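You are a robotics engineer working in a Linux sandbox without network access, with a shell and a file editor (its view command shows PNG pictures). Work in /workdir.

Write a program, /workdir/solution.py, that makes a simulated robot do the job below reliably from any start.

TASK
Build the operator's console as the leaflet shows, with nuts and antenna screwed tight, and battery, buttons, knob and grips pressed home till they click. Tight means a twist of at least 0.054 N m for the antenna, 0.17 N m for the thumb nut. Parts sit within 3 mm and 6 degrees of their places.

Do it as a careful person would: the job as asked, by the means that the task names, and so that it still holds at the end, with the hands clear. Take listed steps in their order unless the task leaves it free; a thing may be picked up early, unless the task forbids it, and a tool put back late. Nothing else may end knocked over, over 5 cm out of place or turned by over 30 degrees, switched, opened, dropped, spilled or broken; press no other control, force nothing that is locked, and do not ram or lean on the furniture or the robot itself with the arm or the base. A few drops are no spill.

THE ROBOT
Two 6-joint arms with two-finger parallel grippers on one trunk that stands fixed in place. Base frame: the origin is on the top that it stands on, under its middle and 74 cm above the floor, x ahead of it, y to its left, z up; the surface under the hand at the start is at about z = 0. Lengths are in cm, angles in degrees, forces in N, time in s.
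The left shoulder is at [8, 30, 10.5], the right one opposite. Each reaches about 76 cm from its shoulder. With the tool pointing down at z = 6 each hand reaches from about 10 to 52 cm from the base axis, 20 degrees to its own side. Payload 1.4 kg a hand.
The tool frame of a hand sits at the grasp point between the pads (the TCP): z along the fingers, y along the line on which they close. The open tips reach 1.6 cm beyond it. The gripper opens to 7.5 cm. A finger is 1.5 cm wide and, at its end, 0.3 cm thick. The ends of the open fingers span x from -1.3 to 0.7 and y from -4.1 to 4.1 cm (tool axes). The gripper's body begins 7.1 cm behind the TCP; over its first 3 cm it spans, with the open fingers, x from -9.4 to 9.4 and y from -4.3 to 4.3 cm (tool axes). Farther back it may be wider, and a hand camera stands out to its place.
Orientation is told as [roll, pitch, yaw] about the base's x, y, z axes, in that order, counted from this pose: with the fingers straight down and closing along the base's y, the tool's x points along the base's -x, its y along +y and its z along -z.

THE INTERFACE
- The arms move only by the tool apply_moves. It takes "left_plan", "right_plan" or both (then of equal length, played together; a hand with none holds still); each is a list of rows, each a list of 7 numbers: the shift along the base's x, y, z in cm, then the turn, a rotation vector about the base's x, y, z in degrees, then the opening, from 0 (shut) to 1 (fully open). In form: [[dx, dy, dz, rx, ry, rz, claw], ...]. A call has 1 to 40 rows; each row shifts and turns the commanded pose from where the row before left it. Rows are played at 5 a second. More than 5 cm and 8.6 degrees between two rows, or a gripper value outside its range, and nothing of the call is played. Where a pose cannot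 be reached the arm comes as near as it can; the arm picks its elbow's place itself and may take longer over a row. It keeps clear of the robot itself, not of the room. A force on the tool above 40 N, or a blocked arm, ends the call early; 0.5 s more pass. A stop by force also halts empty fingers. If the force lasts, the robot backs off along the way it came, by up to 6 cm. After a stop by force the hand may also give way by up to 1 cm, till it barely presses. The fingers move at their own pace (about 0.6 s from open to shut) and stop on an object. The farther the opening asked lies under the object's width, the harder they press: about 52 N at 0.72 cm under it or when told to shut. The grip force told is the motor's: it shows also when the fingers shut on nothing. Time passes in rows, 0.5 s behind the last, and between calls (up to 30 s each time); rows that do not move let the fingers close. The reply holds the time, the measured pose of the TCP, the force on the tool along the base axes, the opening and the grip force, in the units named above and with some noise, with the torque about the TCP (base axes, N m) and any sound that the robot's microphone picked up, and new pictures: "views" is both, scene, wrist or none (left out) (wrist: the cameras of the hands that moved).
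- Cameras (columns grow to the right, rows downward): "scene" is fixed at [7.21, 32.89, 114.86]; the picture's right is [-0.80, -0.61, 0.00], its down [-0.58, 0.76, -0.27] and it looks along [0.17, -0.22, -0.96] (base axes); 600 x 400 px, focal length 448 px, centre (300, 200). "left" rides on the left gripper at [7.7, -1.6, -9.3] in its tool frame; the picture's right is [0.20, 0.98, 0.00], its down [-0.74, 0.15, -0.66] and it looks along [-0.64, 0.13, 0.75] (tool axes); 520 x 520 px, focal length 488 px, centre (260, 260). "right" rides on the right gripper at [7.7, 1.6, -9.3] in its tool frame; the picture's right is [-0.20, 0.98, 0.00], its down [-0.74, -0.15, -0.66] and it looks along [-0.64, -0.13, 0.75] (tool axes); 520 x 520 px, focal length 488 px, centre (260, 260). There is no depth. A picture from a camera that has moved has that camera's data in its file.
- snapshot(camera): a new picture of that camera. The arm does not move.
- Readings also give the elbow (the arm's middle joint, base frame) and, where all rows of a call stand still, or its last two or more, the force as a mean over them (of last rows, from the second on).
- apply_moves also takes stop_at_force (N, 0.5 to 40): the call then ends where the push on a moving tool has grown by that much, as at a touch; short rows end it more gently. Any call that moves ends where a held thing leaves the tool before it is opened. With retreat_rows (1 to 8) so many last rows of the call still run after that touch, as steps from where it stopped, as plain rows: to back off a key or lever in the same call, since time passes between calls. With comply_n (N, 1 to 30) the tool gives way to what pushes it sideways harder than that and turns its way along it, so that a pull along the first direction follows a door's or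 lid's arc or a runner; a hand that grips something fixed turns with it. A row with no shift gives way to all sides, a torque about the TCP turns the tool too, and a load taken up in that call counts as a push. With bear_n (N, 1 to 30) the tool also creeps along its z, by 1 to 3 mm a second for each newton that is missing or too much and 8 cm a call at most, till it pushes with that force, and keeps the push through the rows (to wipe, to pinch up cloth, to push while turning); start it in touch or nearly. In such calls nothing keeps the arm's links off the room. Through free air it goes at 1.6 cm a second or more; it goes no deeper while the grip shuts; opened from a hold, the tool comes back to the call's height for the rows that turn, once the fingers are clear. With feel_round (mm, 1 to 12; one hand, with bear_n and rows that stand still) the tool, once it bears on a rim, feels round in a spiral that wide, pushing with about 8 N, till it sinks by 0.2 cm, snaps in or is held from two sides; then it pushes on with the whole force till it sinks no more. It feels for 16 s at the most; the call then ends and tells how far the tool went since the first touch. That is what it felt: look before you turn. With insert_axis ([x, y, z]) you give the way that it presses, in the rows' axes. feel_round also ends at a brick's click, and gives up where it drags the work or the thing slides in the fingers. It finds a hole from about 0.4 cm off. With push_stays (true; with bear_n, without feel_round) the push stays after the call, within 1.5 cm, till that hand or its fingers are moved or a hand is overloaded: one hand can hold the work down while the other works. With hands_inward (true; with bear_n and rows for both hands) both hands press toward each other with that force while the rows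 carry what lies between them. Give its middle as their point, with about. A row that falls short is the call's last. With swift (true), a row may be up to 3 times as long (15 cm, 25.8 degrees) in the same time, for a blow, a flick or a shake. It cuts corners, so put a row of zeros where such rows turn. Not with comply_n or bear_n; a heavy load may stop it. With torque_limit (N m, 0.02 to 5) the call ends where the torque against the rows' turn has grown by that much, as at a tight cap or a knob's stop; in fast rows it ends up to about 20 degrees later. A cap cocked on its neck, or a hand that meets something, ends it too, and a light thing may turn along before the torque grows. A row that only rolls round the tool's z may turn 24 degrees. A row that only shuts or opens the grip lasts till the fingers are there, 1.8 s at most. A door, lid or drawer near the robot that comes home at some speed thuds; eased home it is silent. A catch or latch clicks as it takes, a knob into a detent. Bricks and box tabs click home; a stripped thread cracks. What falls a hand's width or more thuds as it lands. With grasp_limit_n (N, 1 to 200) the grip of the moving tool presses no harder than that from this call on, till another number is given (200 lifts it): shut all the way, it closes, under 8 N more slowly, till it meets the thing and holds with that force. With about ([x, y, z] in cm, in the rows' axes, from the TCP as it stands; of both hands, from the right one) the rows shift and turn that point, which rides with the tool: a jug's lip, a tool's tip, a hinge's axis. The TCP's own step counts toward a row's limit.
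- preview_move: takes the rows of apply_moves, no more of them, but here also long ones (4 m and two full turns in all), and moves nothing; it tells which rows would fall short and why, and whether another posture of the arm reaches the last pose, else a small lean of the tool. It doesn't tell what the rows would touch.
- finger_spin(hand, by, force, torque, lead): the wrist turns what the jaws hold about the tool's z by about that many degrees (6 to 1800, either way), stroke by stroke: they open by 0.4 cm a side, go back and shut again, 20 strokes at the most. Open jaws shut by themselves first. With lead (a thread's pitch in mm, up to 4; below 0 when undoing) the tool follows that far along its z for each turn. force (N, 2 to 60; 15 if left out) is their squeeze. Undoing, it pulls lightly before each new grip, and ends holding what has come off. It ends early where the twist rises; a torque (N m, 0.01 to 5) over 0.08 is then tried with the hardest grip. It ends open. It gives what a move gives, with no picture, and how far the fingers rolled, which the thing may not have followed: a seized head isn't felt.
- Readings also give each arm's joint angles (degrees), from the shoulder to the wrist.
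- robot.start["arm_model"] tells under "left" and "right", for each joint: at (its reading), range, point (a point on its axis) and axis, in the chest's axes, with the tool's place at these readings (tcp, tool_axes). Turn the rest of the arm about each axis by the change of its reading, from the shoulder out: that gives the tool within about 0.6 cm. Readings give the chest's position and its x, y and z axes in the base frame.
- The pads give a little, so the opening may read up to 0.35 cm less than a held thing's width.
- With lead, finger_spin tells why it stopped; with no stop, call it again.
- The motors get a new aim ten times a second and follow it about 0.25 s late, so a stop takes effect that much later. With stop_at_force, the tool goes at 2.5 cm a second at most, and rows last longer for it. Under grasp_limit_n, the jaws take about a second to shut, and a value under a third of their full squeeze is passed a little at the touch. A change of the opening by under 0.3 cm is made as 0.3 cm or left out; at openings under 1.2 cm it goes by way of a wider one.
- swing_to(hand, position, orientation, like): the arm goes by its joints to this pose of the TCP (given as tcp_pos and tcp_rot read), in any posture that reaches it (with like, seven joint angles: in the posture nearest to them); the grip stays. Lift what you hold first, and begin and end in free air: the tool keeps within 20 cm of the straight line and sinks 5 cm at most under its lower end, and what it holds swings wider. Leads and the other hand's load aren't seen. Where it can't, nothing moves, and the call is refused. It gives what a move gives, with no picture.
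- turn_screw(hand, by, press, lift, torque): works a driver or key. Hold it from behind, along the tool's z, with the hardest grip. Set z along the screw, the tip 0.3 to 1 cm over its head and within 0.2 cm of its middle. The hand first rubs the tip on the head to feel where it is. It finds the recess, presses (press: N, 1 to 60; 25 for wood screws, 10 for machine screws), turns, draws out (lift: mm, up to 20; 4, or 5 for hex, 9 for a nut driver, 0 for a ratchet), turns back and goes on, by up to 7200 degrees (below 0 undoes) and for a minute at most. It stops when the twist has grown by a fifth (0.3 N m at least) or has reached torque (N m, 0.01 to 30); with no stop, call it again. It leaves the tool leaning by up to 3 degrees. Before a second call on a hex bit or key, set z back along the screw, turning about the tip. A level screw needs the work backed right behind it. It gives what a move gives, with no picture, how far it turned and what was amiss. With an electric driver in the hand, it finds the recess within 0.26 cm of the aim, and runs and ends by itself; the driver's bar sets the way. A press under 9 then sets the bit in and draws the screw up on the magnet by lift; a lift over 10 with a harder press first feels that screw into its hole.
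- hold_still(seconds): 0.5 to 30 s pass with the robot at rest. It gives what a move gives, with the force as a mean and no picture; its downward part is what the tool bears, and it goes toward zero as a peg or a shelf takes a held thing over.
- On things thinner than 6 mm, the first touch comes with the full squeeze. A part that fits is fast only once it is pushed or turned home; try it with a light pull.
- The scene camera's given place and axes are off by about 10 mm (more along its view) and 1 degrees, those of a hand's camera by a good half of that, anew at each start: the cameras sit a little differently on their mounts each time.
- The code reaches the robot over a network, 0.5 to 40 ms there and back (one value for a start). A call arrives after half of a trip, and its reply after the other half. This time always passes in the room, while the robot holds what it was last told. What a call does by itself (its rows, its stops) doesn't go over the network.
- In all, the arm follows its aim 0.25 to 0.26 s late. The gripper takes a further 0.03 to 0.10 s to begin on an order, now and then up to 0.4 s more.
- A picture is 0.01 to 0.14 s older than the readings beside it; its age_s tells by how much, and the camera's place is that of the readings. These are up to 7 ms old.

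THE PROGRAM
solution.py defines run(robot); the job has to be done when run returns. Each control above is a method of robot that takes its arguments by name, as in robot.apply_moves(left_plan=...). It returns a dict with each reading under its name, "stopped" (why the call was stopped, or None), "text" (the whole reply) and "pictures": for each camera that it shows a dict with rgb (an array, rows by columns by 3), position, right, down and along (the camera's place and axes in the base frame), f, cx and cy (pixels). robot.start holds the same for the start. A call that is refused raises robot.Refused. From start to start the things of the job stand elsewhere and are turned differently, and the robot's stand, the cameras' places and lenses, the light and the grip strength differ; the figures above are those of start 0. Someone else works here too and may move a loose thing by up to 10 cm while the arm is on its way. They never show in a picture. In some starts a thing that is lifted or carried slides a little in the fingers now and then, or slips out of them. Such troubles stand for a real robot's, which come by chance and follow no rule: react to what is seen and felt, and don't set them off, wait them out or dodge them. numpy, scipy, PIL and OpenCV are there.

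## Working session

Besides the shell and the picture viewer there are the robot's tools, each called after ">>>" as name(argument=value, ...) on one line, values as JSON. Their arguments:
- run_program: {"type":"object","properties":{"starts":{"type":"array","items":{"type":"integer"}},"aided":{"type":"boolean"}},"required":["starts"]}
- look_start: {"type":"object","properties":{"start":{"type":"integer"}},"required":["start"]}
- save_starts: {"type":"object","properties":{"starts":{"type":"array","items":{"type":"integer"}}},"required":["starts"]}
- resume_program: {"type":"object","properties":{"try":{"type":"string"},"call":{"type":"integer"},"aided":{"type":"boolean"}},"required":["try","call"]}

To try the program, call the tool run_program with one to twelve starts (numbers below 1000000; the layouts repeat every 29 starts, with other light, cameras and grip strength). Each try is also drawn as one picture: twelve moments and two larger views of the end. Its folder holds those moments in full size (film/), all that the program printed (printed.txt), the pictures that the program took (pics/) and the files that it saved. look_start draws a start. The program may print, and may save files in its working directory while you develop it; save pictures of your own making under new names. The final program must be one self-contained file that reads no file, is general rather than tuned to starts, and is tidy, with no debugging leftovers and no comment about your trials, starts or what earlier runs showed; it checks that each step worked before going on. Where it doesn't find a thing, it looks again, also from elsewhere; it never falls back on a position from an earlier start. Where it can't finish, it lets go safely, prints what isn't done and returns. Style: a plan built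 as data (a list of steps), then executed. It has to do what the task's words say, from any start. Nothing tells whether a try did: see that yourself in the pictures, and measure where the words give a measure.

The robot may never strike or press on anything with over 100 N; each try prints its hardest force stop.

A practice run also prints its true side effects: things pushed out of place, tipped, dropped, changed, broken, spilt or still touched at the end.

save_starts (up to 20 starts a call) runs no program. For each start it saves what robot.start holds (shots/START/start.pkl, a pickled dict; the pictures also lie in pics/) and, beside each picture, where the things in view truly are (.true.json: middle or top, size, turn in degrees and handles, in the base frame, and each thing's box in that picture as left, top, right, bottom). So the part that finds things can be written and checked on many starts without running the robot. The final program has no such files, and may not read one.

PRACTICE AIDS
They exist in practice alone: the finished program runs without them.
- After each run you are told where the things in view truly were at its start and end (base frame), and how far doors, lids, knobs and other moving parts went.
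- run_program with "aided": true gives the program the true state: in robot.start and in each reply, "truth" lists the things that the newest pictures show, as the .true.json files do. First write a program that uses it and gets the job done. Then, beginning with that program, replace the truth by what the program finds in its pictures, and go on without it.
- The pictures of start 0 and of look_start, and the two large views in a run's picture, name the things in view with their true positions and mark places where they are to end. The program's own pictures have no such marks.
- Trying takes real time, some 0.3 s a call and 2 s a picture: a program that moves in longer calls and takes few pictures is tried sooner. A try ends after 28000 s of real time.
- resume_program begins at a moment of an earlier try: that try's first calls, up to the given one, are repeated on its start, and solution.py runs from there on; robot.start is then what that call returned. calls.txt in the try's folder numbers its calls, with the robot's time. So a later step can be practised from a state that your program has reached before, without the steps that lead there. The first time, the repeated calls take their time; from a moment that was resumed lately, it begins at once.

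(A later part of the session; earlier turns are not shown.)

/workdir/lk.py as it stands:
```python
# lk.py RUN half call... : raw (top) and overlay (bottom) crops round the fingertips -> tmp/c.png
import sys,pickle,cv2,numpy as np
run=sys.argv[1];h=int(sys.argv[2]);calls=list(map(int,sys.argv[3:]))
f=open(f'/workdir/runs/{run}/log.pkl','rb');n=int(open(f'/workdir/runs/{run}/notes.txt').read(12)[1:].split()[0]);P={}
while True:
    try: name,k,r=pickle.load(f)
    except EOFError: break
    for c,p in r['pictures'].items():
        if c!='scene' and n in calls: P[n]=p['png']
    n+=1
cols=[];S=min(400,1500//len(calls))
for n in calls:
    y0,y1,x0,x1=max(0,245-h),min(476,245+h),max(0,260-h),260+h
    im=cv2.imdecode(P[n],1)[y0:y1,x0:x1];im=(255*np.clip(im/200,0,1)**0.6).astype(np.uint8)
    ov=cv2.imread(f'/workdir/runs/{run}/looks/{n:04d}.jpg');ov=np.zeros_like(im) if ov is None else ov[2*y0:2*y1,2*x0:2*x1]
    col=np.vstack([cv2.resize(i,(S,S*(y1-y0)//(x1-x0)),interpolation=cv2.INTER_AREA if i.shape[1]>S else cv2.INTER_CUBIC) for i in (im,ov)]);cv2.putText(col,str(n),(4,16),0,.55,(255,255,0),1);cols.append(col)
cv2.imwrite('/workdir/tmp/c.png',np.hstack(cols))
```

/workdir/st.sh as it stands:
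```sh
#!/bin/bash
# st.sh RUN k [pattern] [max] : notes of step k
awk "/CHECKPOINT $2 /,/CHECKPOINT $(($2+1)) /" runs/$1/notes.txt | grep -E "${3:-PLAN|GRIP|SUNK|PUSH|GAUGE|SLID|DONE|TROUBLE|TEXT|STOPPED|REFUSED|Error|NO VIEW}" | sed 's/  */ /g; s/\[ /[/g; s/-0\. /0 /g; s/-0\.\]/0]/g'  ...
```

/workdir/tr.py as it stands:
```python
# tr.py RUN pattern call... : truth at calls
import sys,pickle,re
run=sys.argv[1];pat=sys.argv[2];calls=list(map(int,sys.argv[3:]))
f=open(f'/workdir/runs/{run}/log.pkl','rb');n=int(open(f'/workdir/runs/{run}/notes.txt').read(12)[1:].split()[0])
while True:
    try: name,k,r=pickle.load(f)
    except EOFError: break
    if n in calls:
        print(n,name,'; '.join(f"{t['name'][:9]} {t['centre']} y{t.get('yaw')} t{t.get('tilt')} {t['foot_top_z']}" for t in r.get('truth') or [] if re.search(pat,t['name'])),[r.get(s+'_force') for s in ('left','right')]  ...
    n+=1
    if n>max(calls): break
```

View /workdir/runs/036_start26/film.png

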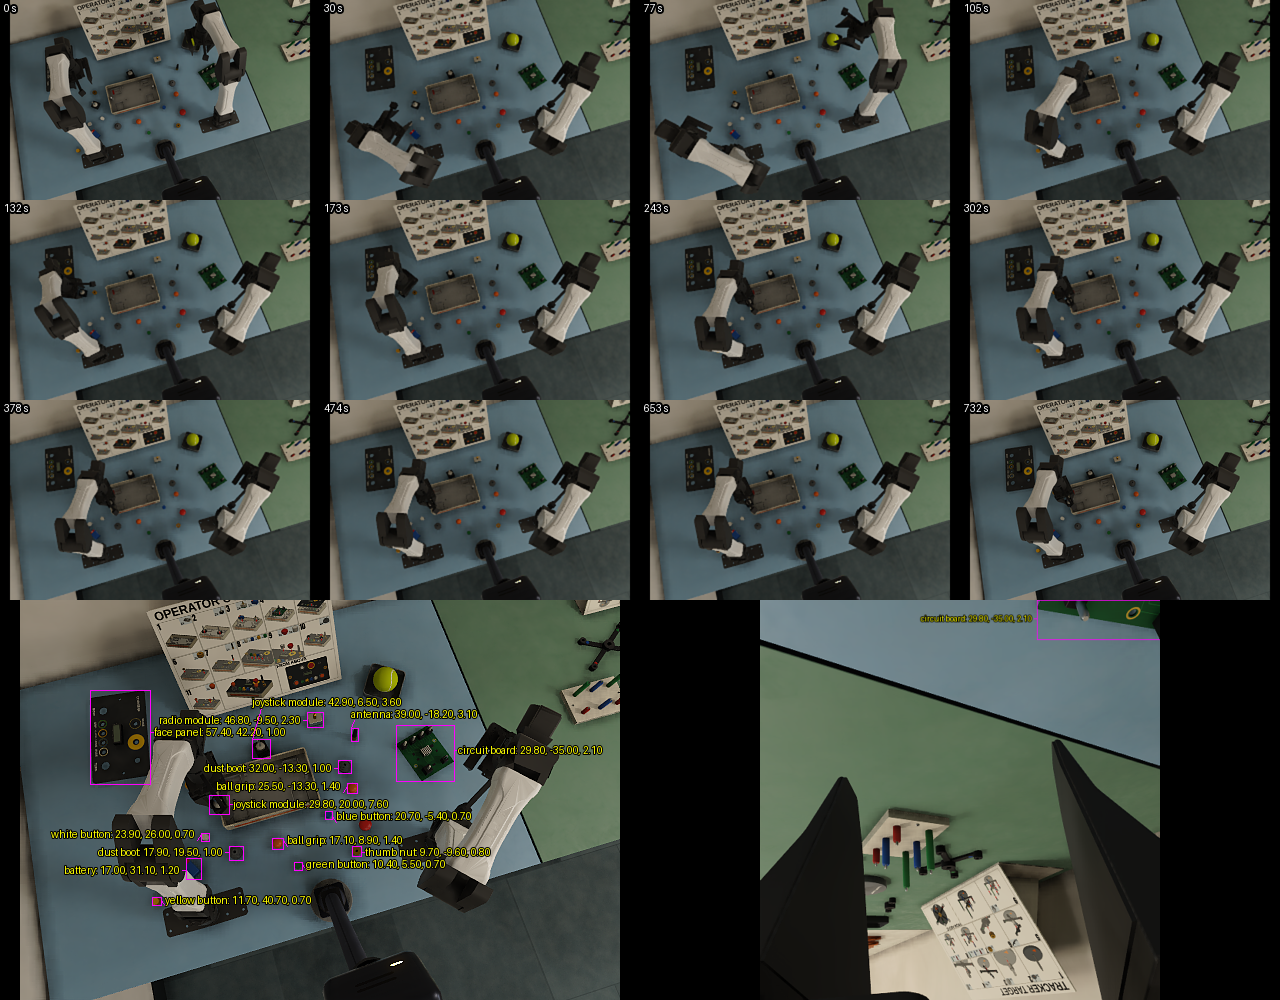

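```bash
cd /workdir; awk -F'[][ ]' '$2<=22' runs/036_start26/notes.txt | grep -E "LOOK|FOUND|fingers|track" | cut -c1-150 | head -90; cat rp.py | head -40
```

```text
[0 0s] fingers left 0.67 4.43 [-0.79  0.2   1.18 -0.33 -0.3  -0.26]
[0 0s]  FOUND face panel [ 57.55  41.64 171.42] False
[0 0s]   track face panel 0.00 edges 0.92 like 0.76 surprise 0.05 share 0.53 bare 0.07 [-0.22 -0.16 -0.2 ] True
[0 0s]  FOUND thumb nut [ 37.94  27.07 -35.57] False
[0 0s]   track thumb nut 0.00 edges 0.91 like 0.55 surprise 0.64 share 1.00 bare 0.01 [-0.03 -0.02  0.13] True
[0 0s] LOOK left [39.72 29.39 11.28] seen ['face panel', 'thumb nut']
[1 2s] fingers right 0.95 1.27 [-0.37 -0.45  0.13  0.14  0.09  0.13]
[1 2s]  FOUND ball in its dish [ 51.22 -29.54 -36.03] False
[1 2s]   track ball in its dish 0.00 edges 0.89 like 0.75 surprise 0.05 share 1.00 bare 0.00 [ 0.33  0.18 -0.45] True
[1 2s] LOOK right [ 39.97 -29.45  12.3 ] seen ['ball in its dish']
[4 12s]  FOUND case [ 31.59   7.91 -91.47] False
[4 12s]   track case 0.00 edges 0.91 like 0.74 surprise 0.65 share 0.98 bare 0.00 [-0.    0.    0.01] True
[4 12s]  FOUND joystick module [42.61  6.32 12.7 ] False
[4 12s]   track joystick module 0.00 edges 0.75 like 0.60 surprise 2.21 share 0.99 bare 0.02 [ 0.08 -0.05 -0.28] True
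[4 12s]  FOUND ball grip [ 16.93   8.75 -35.31] False
[4 12s]   track ball grip 0.00 edges 0.96 like 0.73 surprise 0.57 share 1.00 bare 0.00 [-0.06 -0.06 -0.2 ] True
[4 12s]  FOUND blue button [ 20.54  -5.64 -36.47] False
[4 12s]   track blue button 0.00 edges 0.95 like 0.59 surprise 0.07 share 1.00 bare 0.01 [-0.   -0.01 -0.02] True
[4 12s] LOOK left [31.09 10.46 20.11] seen ['case', 'joystick module', 'ball grip', 'blue button']
[5 16s]   track case 0.00 edges 0.91 like 0.82 surprise 1.09 share 0.23 bare 0.00 [ 0.11 -0.12  0.04] True
[5 16s]   track ball grip 0.00 edges 0.96 like 0.81 surprise 5.85 share 1.00 bare 0.00 [ 0.19 -0.01 -0.48] True
[5 16s]  FOUND dust boot [ 18.01  19.37 -39.88] False
[5 16s]   track dust boot 0.00 edges 0.82 like 0.87 surprise 1.10 share 1.00 bare 0.04 [ 0.   -0.06  0.27] True
[5 16s]  FOUND green button [ 10.54   5.11 -31.21] False
[5 16s]   track green button 0.00 edges 0.82 like 0.84 surprise 0.16 share 1.00 bare 0.00 [-0.02 -0.02 -0.03] True
[5 16s]  FOUND white button [ 23.92  25.96 -39.58] False
[5 16s]   track white button 0.00 edges 0.93 like 0.91 surprise 0.08 share 0.89 bare 0.01 [ 0.    0.03 -0.07] True
[5 16s] LOOK left [13.12 13.41 20.33] seen ['case', 'ball grip', 'dust boot', 'green button', 'white button']
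[6 21s]   track case 0.00 edges 0.89 like 0.79 surprise 4.52 share 0.44 bare 0.01 [ 0.03 -0.01 -0.22] True
[6 21s]   track joystick module 0.00 edges 0.72 like 0.61 surprise 3.97 share 1.00 bare 0.04 [-0.08  0.03 -0.22] True
[6 21s]  FOUND leaflet [ 56.08   0.53 -88.67] False
[6 21s]   track leaflet 0.00 edges 1.01 like 0.53 surprise 0.55 share 0.08 bare 0.00 [-0.02  0.04 -0.05] True
[6 21s] LOOK left [45.47 10.12 20.17] seen ['case', 'joystick module', 'leaflet']
[7 24s]   track face panel 0.00 edges 0.95 like 0.86 surprise 0.67 share 0.19 bare 0.02 [-0.1   0.06  0.03] True
[7 24s]   track case 0.00 edges 0.89 like 0.75 surprise 4.96 share 0.14 bare 0.00 [-0.15 -0.   -0.23] True
[7 24s]   track thumb nut 0.00 edges 0.87 like 0.70 surprise 1.57 share 0.65 bare 0.00 [0.08 0.06 0.19] True
[7 24s]   track leaflet 0.00 edges 0.89 like 0.73 surprise 0.51 share 0.07 bare 0.00 [ 0.12 -0.09 -0.09] True
[7 24s] LOOK left [45.56 27.68 20.23] seen ['face panel', 'case', 'thumb nut', 'leaflet']
[8 27s]   track case 0.00 edges 0.91 like 0.82 surprise 4.71 share 0.45 bare 0.00 [-0.24  0.08  0.01] True
[8 27s]   track dust boot 0.00 edges 0.95 like 0.75 surprise 0.67 share 0.98 bare 0.02 [-0.   -0.03  0.05] True
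[8 27s]   track thumb nut 0.00 edges 0.96 like 0.71 surprise 1.98 share 1.00 bare 0.00 [-0.08 -0.03  0.44] True
[8 27s]  FOUND joystick module [ 31.07  27.43 -37.35] False
[8 27s]   track joystick module 0.00 edges 0.91 like 0.69 surprise 1.40 share 1.00 bare 0.04 [-0.    0.   -0.19] True
[8 27s]  FOUND dial knob [ 22.28  32.24 -14.82] False
[8 27s]   track dial knob 0.00 edges 0.91 like 0.79 surprise 0.54 share 1.00 bare 0.28 [ 0.07 -0.02  0.22] True
[8 27s] LOOK left [31.47 26.95 20.33] seen ['case', 'dust boot', 'thumb nut', 'joystick module', 'dial knob']
[9 30s]   track joystick module 0.00 edges 0.87 like 0.64 surprise 2.63 share 0.98 bare 0.06 [-0.02  0.05 -0.21] True
[9 30s]   track dust boot 0.00 edges 0.89 like 0.78 surprise 0.92 share 1.00 bare 0.01 [-0.    0.02  0.14] True
[9 30s]   track dial knob 0.00 edges 0.76 like 0.88 surprise 4.30 share 1.00 bare 0.15 [0.02 0.03 0.26] True
[9 30s]   track white button 0.00 edges 0.96 like 0.94 surprise 1.78 share 1.00 bare 0.00 [0.   0.07 0.28] True
[9 30s]  FOUND battery [  16.52   30.86 -150.59] False
[9 30s]   track battery 0.00 edges 0.87 like 0.74 surprise 2.16 share 0.92 bare 0.00 [ 0.06 -0.05 -0.27] True
[9 30s]  FOUND yellow button [11.45 40.66  2.27] False
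[9 30s]   track yellow button 0.00 edges 0.90 like 0.75 surprise 0.07 share 1.00 bare 0.00 [-0.02  0.02 -0.06] True
[9 30s] LOOK left [22.78 30.81 15.4 ] seen ['joystick module', 'dust boot', 'dial knob', 'white button', 'battery', 'yellow button']
[10 35s]   track yellow button 0.00 edges 0.91 like 0.67 surprise 0.20 share 0.65 bare 0.00 [-0.01 -0.03  0.05] True
[10 35s] LOOK left [15.21 48.65 20.39] seen ['yellow button']
[11 38s] LOOK left [27.47 45.98 20.2 ] seen []
[12 41s]   track face panel 0.00 edges 0.97 like 0.81 surprise 0.09 share 0.69 bare 0.02 [-0.    0.03 -0.02] True
[12 41s] LOOK left [44.87 45.1  20.16] seen ['face panel']
[13 44s]   track face panel 0.00 edges 0.90 like 0.87 surprise 0.47 share 0.17 bare 0.07 [-0.02 -0.06  0.03] True
[13 44s] LOOK left [41.84 50.61 18.7 ] seen ['face panel']
[14 52s] LOOK left [29.45 57.95 20.28] seen []
[16 62s]   track case 0.00 edges 0.48 like 0.58 surprise 1.35 share 0.42 bare 0.19 [-1.28  1.1   0.71] False
[16 62s]   track case 0.70 edges 0.49 like 0.60 surprise 1.28 share 0.42 bare 0.19 [-1.28  1.    0.73] False
[16 62s]   track joystick module 0.00 edges 0.50 like 0.34 surprise 16.93 share 0.56 bare 0.72 [-5.27 -3.39 -1.76] True
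[16 62s]   track blue button 0.00 edges 0.15 like 0.09 surprise 0.63 share 0.85 bare 1.00 [-0.02 -0.19  0.3 ] False
[16 62s]   track blue button 0.70 edges 0.39 like 0.12 surprise 4.84 share 0.85 bare 1.00 [ 0.67 -1.77  0.03] False
[16 62s]  FOUND dust boot [ 35.86 -11.2  -35.77] False
[16 62s]   track dust boot 0.00 edges 0.67 like 0.82 surprise 3.88 share 1.00 bare 0.03 [-0.07 -0.04  0.75] True
[16 62s]  FOUND ball grip [ 29.05 -11.62 -36.98] False
[16 62s]   track ball grip 0.00 edges 0.98 like 0.73 surprise 0.72 share 1.00 bare 0.00 [-0.02 -0.03 -0.29] True
[16 62s]  FOUND blue button [ 23.75  -4.08 -23.46] False
[16 62s]   track blue button 0.00 edges 0.81 like 0.81 surprise 0.07 share 0.76 bare 0.00 [-0.1  -0.02 -0.1 ] True
[16 62s] LOOK right [ 32.38 -10.24  21.62] seen ['joystick module', 'dust boot', 'ball grip', 'blue button']
[17 67s]   track case 0.00 edges 0.13 like 0.09 surprise 12.42 share 0.24 bare 0.86 [ 1.05 -0.35 -0.94] False
[17 67s]   track case 0.70 edges 0.13 like 0.10 surprise 6.53 share 0.24 bare 0.86 [-2.04 -1.18  0.61] False
[17 67s]   track blue button 0.00 edges 0.02 like 0.08 surprise 0.22 share 0.73 bare 1.00 [-0.19  0.1   0.09] False
[17 67s]   track blue button 0.70 edges 0.09 like 0.07 surprise 9.50 share 0.73 bare 1.00 [ 1.69 -2.28 -0.73] False
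[17 67s]  FOUND stop button [ 17.12  -9.92 -20.5 ] False
[17 67s]   track stop button 0.00 edges 0.79 like 0.70 surprise 6.53 share 1.00 bare 0.00 [-0.31 -0.07  1.28] True
[17 67s]  FOUND ball grip [ 27.11  -9.36 -33.28] [ 28.23 -12.09 -36.98]
[17 67s]   track ball grip 0.00 edges 0.91 like 0.78 surprise 2.35 share 1.00 bare 0.00 [-0.26 -0.17  0.55] True
[17 67s]  FOUND thumb nut [  9.86  -6.95 -29.19] False
[17 67s]   track thumb nut 0.00 edges 0.91 like 0.64 surprise 4.48 share 1.00 bare 0.00 [-0.   -0.07  0.8 ] True
[17 67s]  FOUND blue button [ 21.1   -1.94 -38.11] False
[17 67s] LOOK right [  9.68 -11.46  19.81] seen ['stop button', 'ball grip', 'thumb nut']
[18 72s]   track case 0.00 edges 0.23 like 0.64 surprise 21.86 share 0.17 bare 0.23 [-0.69  0.68 -1.  ] False
[18 72s]   track case 0.70 edges 0.29 like 0.70 surprise 17.11 share 0.17 bare 0.23 [-2.57  2.35  0.16] False
[18 72s]   track joystick module 0.00 edges 0.34 like 0.45 surprise 38.79 share 1.00 bare 0.00 [-1.02 -1.41  0.78] False
# rp.py SRC RUN call... : replays a run with the code that made it; dumps the job as it stood right after that call -> tmp/st_RUN_call.pkl
import os,sys,re,glob,pickle;os.environ['NOTES']='/dev/null'
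src,RUN,calls=sys.argv[1],sys.argv[2],sorted(map(int,sys.argv[3:]))
head=open('/workdir/lib.py').read().split('# ---')[0]
exec(head+''.join(open(f).read()+'\n' for f in sorted(glob.glob(f'/workdir/{src}/*.py')))+open('/workdir/harness.py').read().replace('list(a.gains)','None'))
shown=lambda look:None
cks=[(int(c),int(k)) for k,c in re.findall(r'CHECKPOINT (\d+) call (\d+)',open(f'/workdir/runs/{RUN}/notes.txt').read())]
f=open(f'/workdir/runs/{RUN}/log.pkl','rb');LOG=[]
while len(LOG)<=calls[-1]: LOG.append(pickle.load(f))
class Done(BaseException): pass
class Fake:
    Refused=ValueError
    def __init__(s,n,stop): s.n,s.stop,s.start=n,stop,LOG[0][2]
    def __getattr__(s,name):
        def call(**k):
            if name=='swing_to' and LOG[s.n+1][0]!=name: raise ValueError('refused')
            s.n+=1;nm,kk,r=LOG[s.n];assert nm==name,(s.n,nm,name)
            for p in r['pictures'].values(): p['rgb']=cv2.imdecode(p['png'],1)[:,:,::-1]
            if s.n==s.stop: raise Done
            return r
        return call
for call in calls:
    c,k=max(x for x in cks if x[0]<call)
    class U(_pk.Unpickler):
        def persistent_load(s, k): return KINDS[k[1]] if k[0] == "kind" else PLAN[k[1]] if k[0] == "step" else globals()[k[1]]
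    job=U(open(f'/workdir/runs/{RUN}/ck{k:02d}.pkl','rb')).load()[0];job.robot=Fake(c,call)
    for a in job.arms: a.robot=job.robot;a.reply={}
    try: job.install(PLAN[k])
    except Done:
        job.data=LOG[call][2];os.chdir('/workdir/tmp');checkpoint(job,99);os.rename('ck99.pkl',f'st_{RUN}_{call}.pkl')
```

```bash
cd /workdir; cat replay.py | head -40; cat src/c_vision.py; python lk.py 036_start26 1 16 17
```

```text
# replay.py RUN [upto]: feeds a log's pictures through the world model (cwd scratch)
import sys,pickle,json,glob
exec(open('/workdir/lib.py').read())
def entries(run):
    f=open(f'/workdir/runs/{run}/log.pkl','rb')
    while True:
        try: name,k,r=pickle.load(f)
        except EOFError: return
        for p in r['pictures'].values(): p['rgb']=cv2.imdecode(p['png'],1)[:,:,::-1]
        yield name,k,r
def truths(s):
    out=[]
    for f in glob.glob(f'/workdir/shots/{s%29}/pics/*.true.json'):
        d=json.load(open(f));d=d if isinstance(d,list) else d.get('things',d)
        out+=[(t['name'],np.array(t.get('centre') or t.get('middle')),t.get('yaw',0)) for t in d]
    return out
class R: pass
def replay(run):
    _os.makedirs(run,exist_ok=True);_os.chdir(run)
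    global _LOG;_LOG=None
    it=entries(run);r=R();r.start=next(it)[2];job=Job(r);_STATE['calls']=0
    for a in job.arms: job.look(a,r.start)
    for n,(name,k,rep) in enumerate(it,1):
        _STATE['calls']=n
        for a in job.arms:
            if a.name+'_tcp_pos' in rep: a.read(rep)
        for a in job.arms:
            if a.name in rep['pictures']: job.look(a,rep)
    _os.chdir('..');return job
if __name__=='__main__' and sys.argv[0].endswith('replay.py'):
  for run in sys.argv[1:]:
    t0=_tm.process_time();job=replay(run);w=job.world;tr=truths(int(run.split('start')[1]));bad=[]
    for t in w.things:
        c=[norm(p[:2]-w.state[t.slots[:2]]) for n,p,y in tr if n==t.kind.name]
        if t.known and len(c) and min(c)>1.5 and (t.kind.count==1 or len({tuple(p.round()) for n,p,y in tr if n==t.kind.name})==2): bad.append((t.kind.name,round(min(c),1)))
    print(run,'missing',[t.kind.name for t in w.things if not t.known],'off',bad,'cpu',round(_tm.process_time()-t0),[a.mounted for a in job.arms])
# ----------------------------------------------------------------------------------------------
# Vision: the edges that a shape should show are matched to those of a picture
# ----------------------------------------------------------------------------------------------

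def hue(colours):
    """Two measures of tint and one of brightness."""
    colours = np.asarray(colours, np.float32)
    logs = np.log(colours + 0.3 * colours.mean(-1, keepdims=True) + 6)
    return np.stack([logs[..., 0] - logs[..., 1], logs[..., 2] - logs[..., 1], logs.mean(-1)], -1)


def likeness(seen, expected):
    seen, expected = hue(seen), hue(expected)
    tint = 0.085 + 0.24 * np.linalg.norm(expected[..., :2], axis=-1)
    gaps = seen - expected
    return np.exp(-0.5 * ((gaps[..., :2] ** 2).sum(-1) / tint ** 2 + (gaps[..., 2] / 0.6) ** 2))


def balance(pixels, gains):
    """The gain that gives the table, the bluest large area, its own colour; gains keeps those of earlier pictures."""
    red, blue, light = (hue(pixels * np.median(gains, axis=0)) - hue(TABLE)).T
    table = (np.abs(blue - red - 0.08) < 0.2) & (np.abs(blue + red) < 0.16) & (light > -0.7)
    if table.mean() > 0.06:
        table &= blue - red > np.quantile((blue - red)[table], 0.8) - 0.1
        gains.append(TABLE / np.median(pixels[table], axis=0))
    return np.float32(gains[-1])


class Picture:
    """A hand camera's picture, balanced on the table's colour. The rows that show the gripper's body are cut off."""

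    def __init__(self, data, gains):
        self.smooth = cv2.GaussianBlur(np.asarray(data["rgb"], np.float32)[:-44], (0, 0), 0.7)
        self.smooth *= balance(self.smooth[::4, ::4].reshape(-1, 3), gains)
        self.focal = float(data["f"])
        self.centre = np.array([data["cx"], data["cy"]], float) - 0.5
        self.size = np.array(self.smooth.shape[1::-1])
        self.up = -UP
        self.hand = []

    def project(self, points):
        return self.centre + self.focal * points[..., :2] / np.maximum(points[..., 2:], 0.5)

    def rays(self, pixels):
        pixels = np.asarray(pixels, float)
        return np.concatenate([(pixels - self.centre) / self.focal, np.ones(pixels.shape[:-1] + (1,))], -1)

    def inside(self, pixels, border=4):
        return ((pixels > border) & (pixels < self.size - 1 - border)).all(-1)

    def sample(self, pixels):
        grid = np.ascontiguousarray(pixels, np.float32)
        return cv2.remap(self.smooth, grid, None, cv2.INTER_LINEAR, borderMode=cv2.BORDER_REPLICATE)

    @cached_property
    def bare(self):
        """Where the picture shows the table, lit or in shadow."""
        tints = hue(cv2.GaussianBlur(self.smooth, (0, 0), 1.2)) - hue(TABLE)
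        return (np.linalg.norm(tints[..., :2], axis=-1) < 0.095) & (np.abs(tints[..., 2] + 0.2) < 0.8)

    @cached_property
    def slopes(self):
        half = cv2.pyrDown(self.smooth)
        both = np.dstack([cv2.Sobel(half, cv2.CV_32F, *order, scale=1 / 8) for order in ((1, 0), (0, 1))])
        return np.pad(both / (np.linalg.norm(both, axis=2, keepdims=True) + 4), ((64, 64), (64, 64), (0, 0)))

    def frames(self, shape, frame):
        """The corners of the box in which a shape appears, or None where it is out of view."""
        points = carry(frame, shape.corners)
        flat = self.project(points[points[:, 2] > 2])
        if len(flat) and (flat.max(0) > 0).all() and (flat.min(0) < self.size).all():
            return flat.min(0), flat.max(0)
        return None

    def cover(self, bodies):
        mask = np.zeros(self.size[::-1], np.uint8)
        for shape, frame in bodies:
            for rings, _ in shape.solids:
                flat = np.clip(self.project(carry(frame, rings.reshape(-1, 3))), -5000, 5000)
                cv2.fillConvexPoly(mask, cv2.convexHull(flat.round().astype(np.int32)), 1)
        return mask

    def cast(self, bodies, pixels):
        """Depth, colour, shading and body number of what (shape, pose) pairs would show at the pixels."""
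        depth, owner = np.full(len(pixels), np.inf), np.full(len(pixels), -1)
        colour, shade = np.tile(np.array(TABLE, float), (len(pixels), 1)), np.full((len(pixels), 1), 0.8)
        rays = self.rays(pixels)
        for number, (shape, frame) in enumerate(bodies):
            flat = self.project(carry(frame, shape.corners))
            starts = [span[0] for span in shape.spans]
            low, high = np.minimum.reduceat(flat, starts), np.maximum.reduceat(flat, starts)
            near = ((pixels[:, 0] >= low[:, :1]) & (pixels[:, 0] <= high[:, :1])
                    & (pixels[:, 1] >= low[:, 1:]) & (pixels[:, 1] <= high[:, 1:]))
            normals = shape.normals @ frame[:3, :3].T
            offsets = shape.offsets + normals @ frame[:3, 3]
            light = 0.72 + 0.28 * normals @ self.up
            for solid in np.flatnonzero(near.any(1)):
                _, first, last = shape.spans[solid]
                chosen = np.flatnonzero(near[solid])
                slope = rays[chosen] @ normals[first:last].T
                reach = offsets[first:last] / np.where(slope == 0, 1e-12, slope)
                entries = np.where(slope < 0, reach, 0.0)
                face, entry = entries.argmax(1), entries.max(1)
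                hit = (entry < np.where(slope >= 0, reach, np.inf).min(1)) & (entry < depth[chosen]) & (entry > 0)
                chosen = chosen[hit]
                depth[chosen], owner[chosen] = entry[hit], number
                colour[chosen], shade[chosen, 0] = shape.colours[solid], light[first + face[hit]]
        return depth, colour, shade, owner


class Edges:
    """Points on the visible edges of a shape, each with the change of colour to expect across it."""

    def __init__(self, picture, shape, frame, others=(), most=700):
        facing = shape.normals @ inv(frame)[:3, 3] > shape.offsets
        one, two = facing[shape.edges[:, 2]], facing[shape.edges[:, 3]]
        ends = shape.edges[(one ^ two) | (shape.sharp & one), :2]
        corners = carry(frame, shape.corners)
        ends = ends[(corners[ends, 2] > 2).all(1)]
        flat = picture.project(corners)
        along = flat[ends[:, 1]] - flat[ends[:, 0]]
        lengths = np.linalg.norm(along, axis=1)
        total = np.r_[0, np.cumsum(lengths)]
        marks = np.arange(1.0, total[-1], np.clip(total[-1] / (3 * most), 2.0, 8.0))
        which = np.searchsorted(total, marks) - 1
        share = ((marks - total[which]) / lengths[which])[:, None]
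        ends, across = ends[which], unit(along[which]) @ [[0, 1], [-1, 0]]
        points = corners[ends[:, 0]] * (1 - share) + corners[ends[:, 1]] * share
        pixels = picture.project(points)
        keep = np.flatnonzero(picture.inside(pixels))
        probes = pixels[keep] + across[keep] * np.array([0, 0.8, -0.8])[:, None, None]
        depth, colour, shade, _ = picture.cast([(shape, frame), *others, *picture.hand], probes.reshape(-1, 2))
        depth, (_, one, two) = depth.reshape(3, -1), (colour * shade).reshape(3, -1, 3)
        sides = np.array([one - two, 0.6 * one - two, one - 0.6 * two, 0.33 * one - two, one - 0.33 * two]).transpose(1, 0, 2)
        strength = np.linalg.norm(one - two, axis=1)
        painted = np.linalg.norm(np.subtract(*colour.reshape(3, -1, 3)[1:]), axis=1) > 0
        sides[~painted] = sides[~painted, :1]
        good = np.flatnonzero((depth[0] > points[keep, 2] - 0.08) & (strength > 14)
                              & (depth[1:].min(0) > points[keep, 2] - 0.6))
        good = good[::len(good) // most + 1]
        keep = keep[good]
        self.picture, self.ends, self.share, self.across = picture, ends[keep], share[keep], across[keep]
        self.local, self.pixels = carry(inv(frame), points[keep]), pixels[keep]
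        self.contrasts, self.strength, self.trust = unit(sides[good]), strength[good], 0.3 + 0.7 * painted[good]

    def __len__(self):
        return len(self.pixels)

    def scan(self, reach):
        """Finds the picture's edges of the expected colour change within reach pixels of each point."""
        steps = np.arange(-reach - 1.5, reach + 1.6, 0.5)
        line = self.pixels[:, None] + steps[:, None] * self.across[:, None]
        side = (self.across @ [[0, 1], [-1, 0]])[:, None]
        profile = (self.picture.sample(line + side) + self.picture.sample(line - side)) / 2
        slope = profile[:, 2:] - profile[:, :-2]
        response = (slope @ self.contrasts.swapaxes(1, 2) * [1, 0.8, 0.8, 0.7, 0.7]).max(-1).clip(0)
        response = response ** 3 / ((slope ** 2).sum(-1) + 1e-6)
        left, middle, right = response[:, :-2], response[:, 1:-1], response[:, 2:]
        peak = (middle > left) & (middle >= right) & (middle > 1.5)
        self.offsets = steps[2:-2] + np.where(peak, (left - right) / (4 * (left + right - 2 * middle) - 1e-9), 0)
        self.merit = peak * middle ** 2 / (middle ** 2 + (2.5 + 0.04 * self.strength[:, None]) ** 2)

    def shift(self, frame):
        """How far each point lies across its edge at this pose, and how that changes with a small step."""
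        points = carry(frame, self.local)
        moved_by = ((self.picture.project(points) - self.pixels) * self.across).sum(1)
        pull = np.c_[self.across, -(self.across * points[:, :2]).sum(1) / points[:, 2]]
        pull = (pull * self.picture.focal / points[:, 2:]) @ frame[:3, :3]
        return moved_by, np.c_[pull, np.radians(np.cross(self.local, pull))]

    def match(self, moved_by, spread):
        """The likeliest distance from each point to its edge, and the weight that it deserves."""
        gaps = self.offsets - moved_by[:, None]
        odds = self.merit * np.exp(-0.5 * np.minimum((gaps / spread) ** 2, 60))
        total = odds.sum(1)
        return (odds * gaps).sum(1) / (total + 1e-9), total / (total + 0.3)


class Sight:
    """How much of a shape should be in view, and whether its colours or those of the table are there."""

    def __init__(self, picture, shape, frame, others=()):
        self.share = self.area = self.likeness = self.bare = self.alone = 0.0
        box = picture.frames(shape, frame)
        if box is None:
            return
        low, high = np.maximum(box[0] - 5, -300), np.minimum(box[1] + 5, picture.size + 300)
        grid = low + (high - low) * (np.indices((26, 26)).reshape(2, -1).T + 0.5) / 26
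        depth, colour, shade, owner = picture.cast([(shape, frame)], grid)
        free = picture.inside(grid, 1) & (picture.cast([*others, *picture.hand], grid)[0] >= depth)
        shown, beside = free & (owner == 0), free & (owner < 0)
        if shown.any():
            bare = picture.bare[tuple(np.clip(grid, 0, picture.size - 1).astype(int).T[::-1])]
            self.share, self.area = shown.sum() / (owner == 0).sum(), shown.mean() * np.prod(high - low)
            self.likeness = float(likeness(picture.sample(grid[None, shown])[0], (colour * shade)[shown]).mean())
            self.bare, self.alone = bare[shown].mean(), bare[beside].sum() / max(beside.sum(), 1)


def fit(picture, shape, guess, doubt, others=(), start=None, reach=8):
    """Refines a pose in the camera's frame; doubt is the covariance of the guess, in the shape's axes.

    Returns the pose, the share of the expected edges that were found, and the information gained.
    """
    frame, prior = guess if start is None else start, np.linalg.inv(doubt)
    score, gained = 0.0, np.zeros((6, 6))
    for spreads in (np.geomspace(reach / 1.8, 1.2, 10), [1.3, 1.0, 0.8, 0.8, 0.7, 0.7]):
        edges = Edges(picture, shape, frame, others)
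        if len(edges) < 12:
            return frame, 0.0, np.zeros((6, 6))
        edges.scan(np.ceil(2 * spreads[0]))
        for spread in spreads:
            moved_by, slopes = edges.shift(frame)
            gaps, weights = edges.match(moved_by, spread)
            weighted = slopes.T * weights * edges.trust / (spread ** 2 * (1.5 + len(edges) / 100))
            gained = weighted @ slopes
            step = np.linalg.solve(gained + prior, weighted @ gaps - prior @ step_of(inv(guess) @ frame))
            frame = frame @ nudge(step)
        found = weights * np.exp(-0.5 * (gaps / 0.9) ** 2)
        score = 1.35 * np.average(found, weights=np.minimum(edges.strength, 80) * edges.trust)
    return frame, score, gained


def slide(picture, shape, frame, reach, deep=0.0, others=()):
    """Shifts a pose by up to reach pixels across the line of sight and deep cm along it, to where it matches best."""
    edges = Edges(picture, shape, frame, others, most=160)
    if len(edges) < 12:
        return frame, 0.0
    span, middle = int(min(reach / 2 + 1, 63)), carry(frame, edges.local.mean(0))
    wanted = (edges.across[:, :, None] * edges.contrasts[:, :1]).reshape(-1, 6)
    wanted = (wanted * np.sqrt(edges.trust[:, None])).astype(np.float32)
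    count = int(deep / norm(middle) * norm(edges.pixels.std(0)) / 3 + 0.5)
    results = []
    for depth in np.arange(-count, count + 1) * deep / (count + 0.5):
        trial = pose(unit(middle) * depth) @ frame
        pixels = np.clip(picture.project(carry(trial, edges.local)), 0, picture.size - 1)
        votes = np.zeros((2 * span + 1, 2 * span + 1), np.float32)
        for (column, row), change in zip(np.round(pixels / 2).astype(int) + 64, wanted):
            window = picture.slopes[row - span:row + span + 1, column - span:column + span + 1]
            votes += np.maximum(window @ change, 0) ** 2
        row, column = np.unravel_index(votes.argmax(), votes.shape)
        target = picture.rays(picture.project(middle) + 2.0 * np.array([column - span, row - span]))
        swing = np.degrees(np.cross(unit(middle), unit(target)))
        results.append((pose(axes=turn(swing)) @ trial, votes.max() / (edges.trust.sum() + 10)))
    return max(results, key=lambda result: result[1])
```

View /workdir/tmp/c.png

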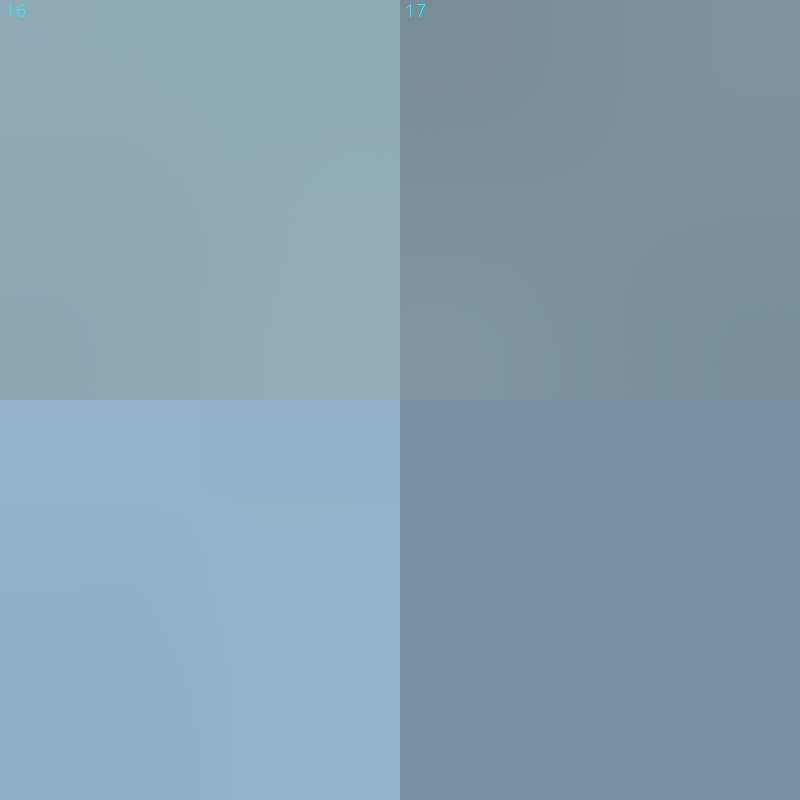

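View /workdir/runs/036_start26/looks/0016.jpg

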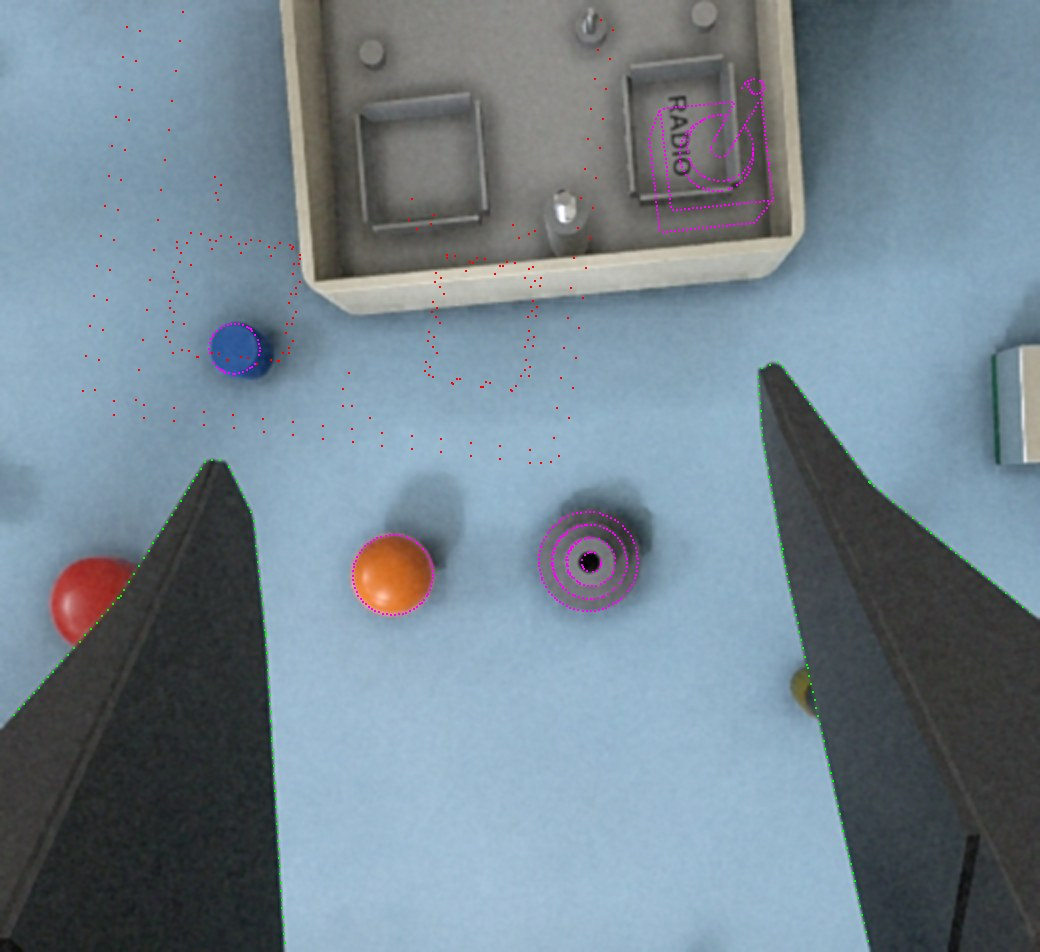

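```bash
cd /workdir; ./st.sh 036_start22 6 "PLAN|GRIP|SUNK|STROKE|TROUBLE|wiggle|DONE|SPUN (back|grip)" 400 | cut -c1-120 | awk 'NR<16 || NR%6==0' | head -50; ./st.sh 036_start22 6 "TRUTH" 1000 | awk 'NR%14==1' | cut -c1-110
```

```text
[210 317s] PLAN thumb nut 13.63 right [43.16 -14.93] lean [0 0] None 1.80
[219 333s] GRIP thumb nut right opening 2.06 pad in part [0.04 -0.05 0.98] off [-0.02 0.07 0.07 0.14 0.52 -120.17]
[224 342s] SUNK thumb nut 0.55 below entry 0.03 [0.03 0.54 0.97 0.18 -0.16 0.21]
[239 360s] SUNK thumb nut 0 below entry 0.40 [-0.07 0.04 0.6 -1.37 0.25 0.19]
[240 362s] STROKE 0.00 5.00 0.00
[243 366s] SPUN back [0.18 -0.09 -0.24] rest 5.00
[245 369s] SPUN grip [-0.07 -0.02 -0.18] 1.96
[247 372s] STROKE 30.00 4.99 0.00
[250 375s] SPUN back [0.12 0.14 0.35] rest 4.99
[253 380s] SPUN grip [0.03 -0.03 -0.01] 2.07
[254 381s] STROKE 24.00 4.98 0.00
[257 385s] SPUN back [-0.22 -0.19 -0.06] rest 4.98
[261 391s] SPUN grip [-0.08 -0.01 0.22] 2.02
[263 394s] STROKE 30.00 4.97 0.03
[266 398s] SPUN back [-0.12 0.12 -0.07] rest 4.97
[273 407s] SPUN back [-0.02 -0.02 -0.08] rest 4.96
[286 424s] SPUN back [-0.12 -0.08 0.21] rest 4.95
[302 445s] SPUN back [-0.02 -0.21 -0.1 ] rest 4.93
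[316 464s] SPUN back [-0.46 -0.02 0.3 ] rest 4.92
[334 488s] SPUN back [-0.03 -0.05 -0.03] rest 4.90
[349 508s] SPUN back [0.08 -0.25 -0.09] rest 4.88
[362 525s] SPUN back [-0.16 -0.12 -0.05] rest 4.87
[376 544s] SPUN back [0.45 0.01 -0.16] rest 4.86
[390 563s] SPUN back [-0.26 -0.02 0 ] rest 4.84
[404 581s] SPUN back [0.22 -0.1 -0.35] rest 4.82
[422 605s] SPUN back [-0.18 0.08 0. ] rest 4.81
[434 621s] SPUN back [0.03 -0.14 -0.28] rest 4.79
[453 646s] SPUN back [0.29 -0.25 -0.37] rest 4.78
[471 672s] SPUN back [0.38 -0.12 -0.43] rest 4.76
[485 690s] SPUN back [0.17 -0.18 -0.15] rest 4.75
[499 710s] SPUN back [0.38 -0.06 -0.58] rest 4.73
[514 730s] SPUN back [0.29 -0.03 -0.54] rest 4.72
[533 757s] SPUN back [-0.16 0.19 -0.26] rest 4.70
[546 774s] SPUN back [0.53 -0.07 -0.6 ] rest 4.69
[562 796s] SPUN back [0.4 -0.02 -0.59] rest 4.67
[584 827s] SPUN back [0.18 -0.02 -0.41] rest 4.66
[597 844s] SPUN back [0.46 -0.09 -0.62] rest 4.64
[613 865s] SPUN back [0.14 0.06 -0.22] rest 4.63
[626 883s] PLAN thumb nut 9.54 left [32.06 8.84] lean [0 0] None 1.80
[673 959s] SPUN back [-0.06 -0.05 0.16] rest 4.49
[224 342s] TRUTH thumb nut [32.6 8.9 6.1] 127.00 tilt 0 foot [5.3, 6.9]
[291 431s] TRUTH thumb nut [32.1 8.8 5.7] -70.00 tilt 0 foot [4.9, 6.4]
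[354 514s] TRUTH thumb nut [32.1 8.8 5.6] 68.00 tilt 0 foot [4.9, 6.4]
[418 600s] TRUTH thumb nut [32.1 8.9 5.6] -164.00 tilt 0 foot [4.8, 6.3]
[488 695s] TRUTH thumb nut [32.1 8.9 5.5] -46.00 tilt 0 foot [4.8, 6.3]
[559 792s] TRUTH thumb nut [32.1 8.9 5.4] 65.00 tilt 0 foot [4.7, 6.2]
[639 905s] TRUTH thumb nut [32.1 8.9 5.4] 162.00 tilt 0 foot [4.6, 6.1]
[657 934s] TRUTH thumb nut [32.1 8.9 5.3] -71.00 tilt 0 foot [4.5, 6.0]
[675 962s] TRUTH thumb nut [32.1 8.9 5.2] 121.00 tilt 0 foot [4.5, 6.0]
```

```bash
cd /workdir; ./st.sh 036_start18 5 "PLAN|GRIP|SUNK|PUSH|TRUTH|TROUBLE|wiggle|DONE|FOUND|LOOK|held 1|SLID" 60 | cut -c1-170; python tr.py 036_start18 "panel|tennis" 200 236 250 262 264 266 268 270
```

```text
[156 270s] PLAN face panel 13.07 left [54.97 55.16] lean [25. 0] None 1.80
[157 275s] LOOK left [30.76 19.21 12.7 ] seen ['case', 'circuit board', 'joystick module', 'radio module', 'blue button', 'antenna']
[158 280s] LOOK left [54.38 55.58 8.55] seen ['face panel']
[161 284s] LOOK left [54.5 55.29 2.36] seen ['face panel']
[164 287s] LOOK left [54.62 55.17 2.61] seen ['face panel']
[166 290s] LOOK left [54.61 55.11 2.19] seen ['face panel']
[168 291s] GRIP face panel left opening 2.37 pad in part [0.06 0. 1.3 ] off [-0.11 0.01 -0.11 0.31 -0.6 -0.29]
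[168 291s] LOOK left [54.63 55.13 2.2 ] seen ['face panel']
[169 296s] held 1 edges 0.73 like 0.62 surprise 1.57 [0.02 0 0.01 -0.16 -1.28 0.31]
[169 296s] SLID 29.21 2.76 [0.02 0 0.01 -0.16 -1.28 0.31]
[169 296s] LOOK left [30.75 19.45 12.51] seen []
[172 299s] held 1 edges 0.71 like 0.63 surprise 3.24 [0.03 -0.02 -0.01 -0.54 -0.87 -0.1 ]
[172 299s] LOOK left [30.68 19.25 11.5 ] seen []
[177 306s] held 1 edges 0.71 like 0.65 surprise 3.68 [0.03 -0.02 0 -0.57 -0.88 -0.12]
[177 306s] LOOK left [30.74 19.23 11.5 ] seen []
[181 312s] held 1 edges 0.18 like 0.65 surprise 3.89 [0.07 0.02 0.01 0.24 -3.33 0. ]
[181 312s] LOOK left [30.94 18.97 9.54] seen []
[188 322s] held 1 edges 0.18 like 0.65 surprise 3.61 [0.04 0.01 0.03 0.17 -3.3 -0.04]
[188 322s] LOOK left [30.91 18.93 9.64] seen []
[195 332s] held 1 edges 0.18 like 0.65 surprise 3.51 [0.05 0.02 0.03 0.21 -3.02 0.08]
[195 332s] LOOK left [30.98 18.88 9.64] seen []
[202 342s] held 1 edges 0.18 like 0.67 surprise 2.40 [0.03 0.01 0.03 0.11 -2.62 -0.02]
[202 342s] LOOK left [30.68 18.64 9.38] seen ['antenna']
[209 351s] held 1 edges 0.20 like 0.66 surprise 3.29 [0.04 0.01 0.05 0.04 -3.08 0.08]
[209 351s] LOOK left [31.16 18.96 9.56] seen []
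[216 361s] held 1 edges 0.20 like 0.64 surprise 4.47 [0.03 0.01 0.08 -0.03 -3.18 0.23]
[216 361s] LOOK left [31.09 18.81 9.56] seen []
[223 371s] held 1 edges 0.19 like 0.66 surprise 3.21 [0.03 0.02 0.05 0.12 -2.83 0.05]
[223 371s] LOOK left [30.96 18.84 9.54] seen []
[225 376s] held 1 edges 0.19 like 0.68 surprise 3.09 [0.04 0.02 0.04 0.14 -2.59 0.14]
[225 376s] LOOK left [31.17 18.76 9.09] seen []
[225 376s] SUNK face panel 0 below entry -1.51 [0.46 0.22 2.91 -2.36 -0.27 0.06]
[225 376s] TRUTH face panel [31.6 17.4 8. ] -90.00 tilt 9 foot [4.7, 11.3]
[226 380s] wiggle 0 [0.04 -0.05 -0.05]
[227 383s] wiggle 1 [0.04 -0.14 -0.13]
[228 386s] wiggle 2 [0.05 -0.07 -0.08]
[229 390s] wiggle 3 [0.11 -0.16 -0.17]
[230 393s] wiggle 4 [0.1 -0.12 -0.1 ]
[231 396s] wiggle 5 [0.14 -0.17 -0.2 ]
[232 400s] wiggle 6 [0.13 -0.16 -0.12]
[233 404s] wiggle 7 [0.18 -0.25 -0.28]
[235 405s] held 1 edges 0.67 like 0.67 surprise 31.99 [0.13 -0.04 0.07 -1.55 -4.94 0.1 ]
[235 405s] SLID 29.21 11.07 [0.13 -0.04 0.07 -1.55 -4.94 0.1 ]
[235 405s] LOOK left [31.33 18.58 8.95] seen []
[235 405s] SUNK face panel 0 below entry -1.45 [0.84 0.3 2.85 -5. -7. -0.12]
[235 405s] TRUTH face panel [31.9 17.3 7.9] -89.00 tilt 9 foot [4.7, 11.2]
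[237 409s] PUSH lay [0.8 0.2 2.57 -3.99 -7.41 0.25] [0.4, 1.9, 27.4]
[237 409s] TRUTH face panel [31.9 17.3 8. ] -89.00 tilt 9 foot [4.9, 11.1]
[239 413s] wiggle 0 [-0.03 0 0 ]
[240 417s] wiggle 1 [0. 0.05 -0.05]
[241 420s] wiggle 2 [-0.08 0.13 -0.02]
[242 423s] wiggle 3 [-0.2 0.05 -0.1 ]
[243 427s] wiggle 4 [-0.19 0.14 -0.09]
[244 430s] wiggle 5 [-0.33 0.22 -0.15]
[245 434s] wiggle 6 [-0.1 0.65 -1.46]
[248 437s] PUSH lay [0.2 0.29 1.2 -4.04 -6.81 2.33] [-2.3, 3.0, 15.9]
[248 437s] TRUTH face panel [31.8 18. 6.2] -88.00 tilt 5 foot [4.1, 8.4]
[250 441s] wiggle 0 [0.04 0.1 0.01]
[251 445s] wiggle 1 [0.02 0.14 0.04]
[252 448s] wiggle 2 [0.01 0.13 -0.02]
200 apply_moves face pane [31.6, 17.5, 8.3] y-90.0 t10 [5.1, 11.5] 
236 apply_moves face pane [31.9, 17.3, 8.0] y-89.0 t9 [4.8, 11.1] 
250 apply_moves face pane [31.8, 18.0, 6.2] y-88.0 t5 [4.0, 8.4] 
262 apply_moves face pane [31.8, 18.1, 6.2] y-88.0 t5 [4.0, 8.3] 
264 apply_moves face pane [39.2, 44.8, 2.4] y88.0 t4 [0.4, 4.3] 
266 apply_moves face pane [39.3, 44.9, 2.3] y88.0 t5 [0.0, 4.6] 
268 apply_moves face pane [39.2, 45.0, 2.1] y89.0 t9 [0.0, 4.3] 
270 apply_moves face pane [39.2, 45.0, 2.1] y89.0 t9 [0.0, 4.3] 
```

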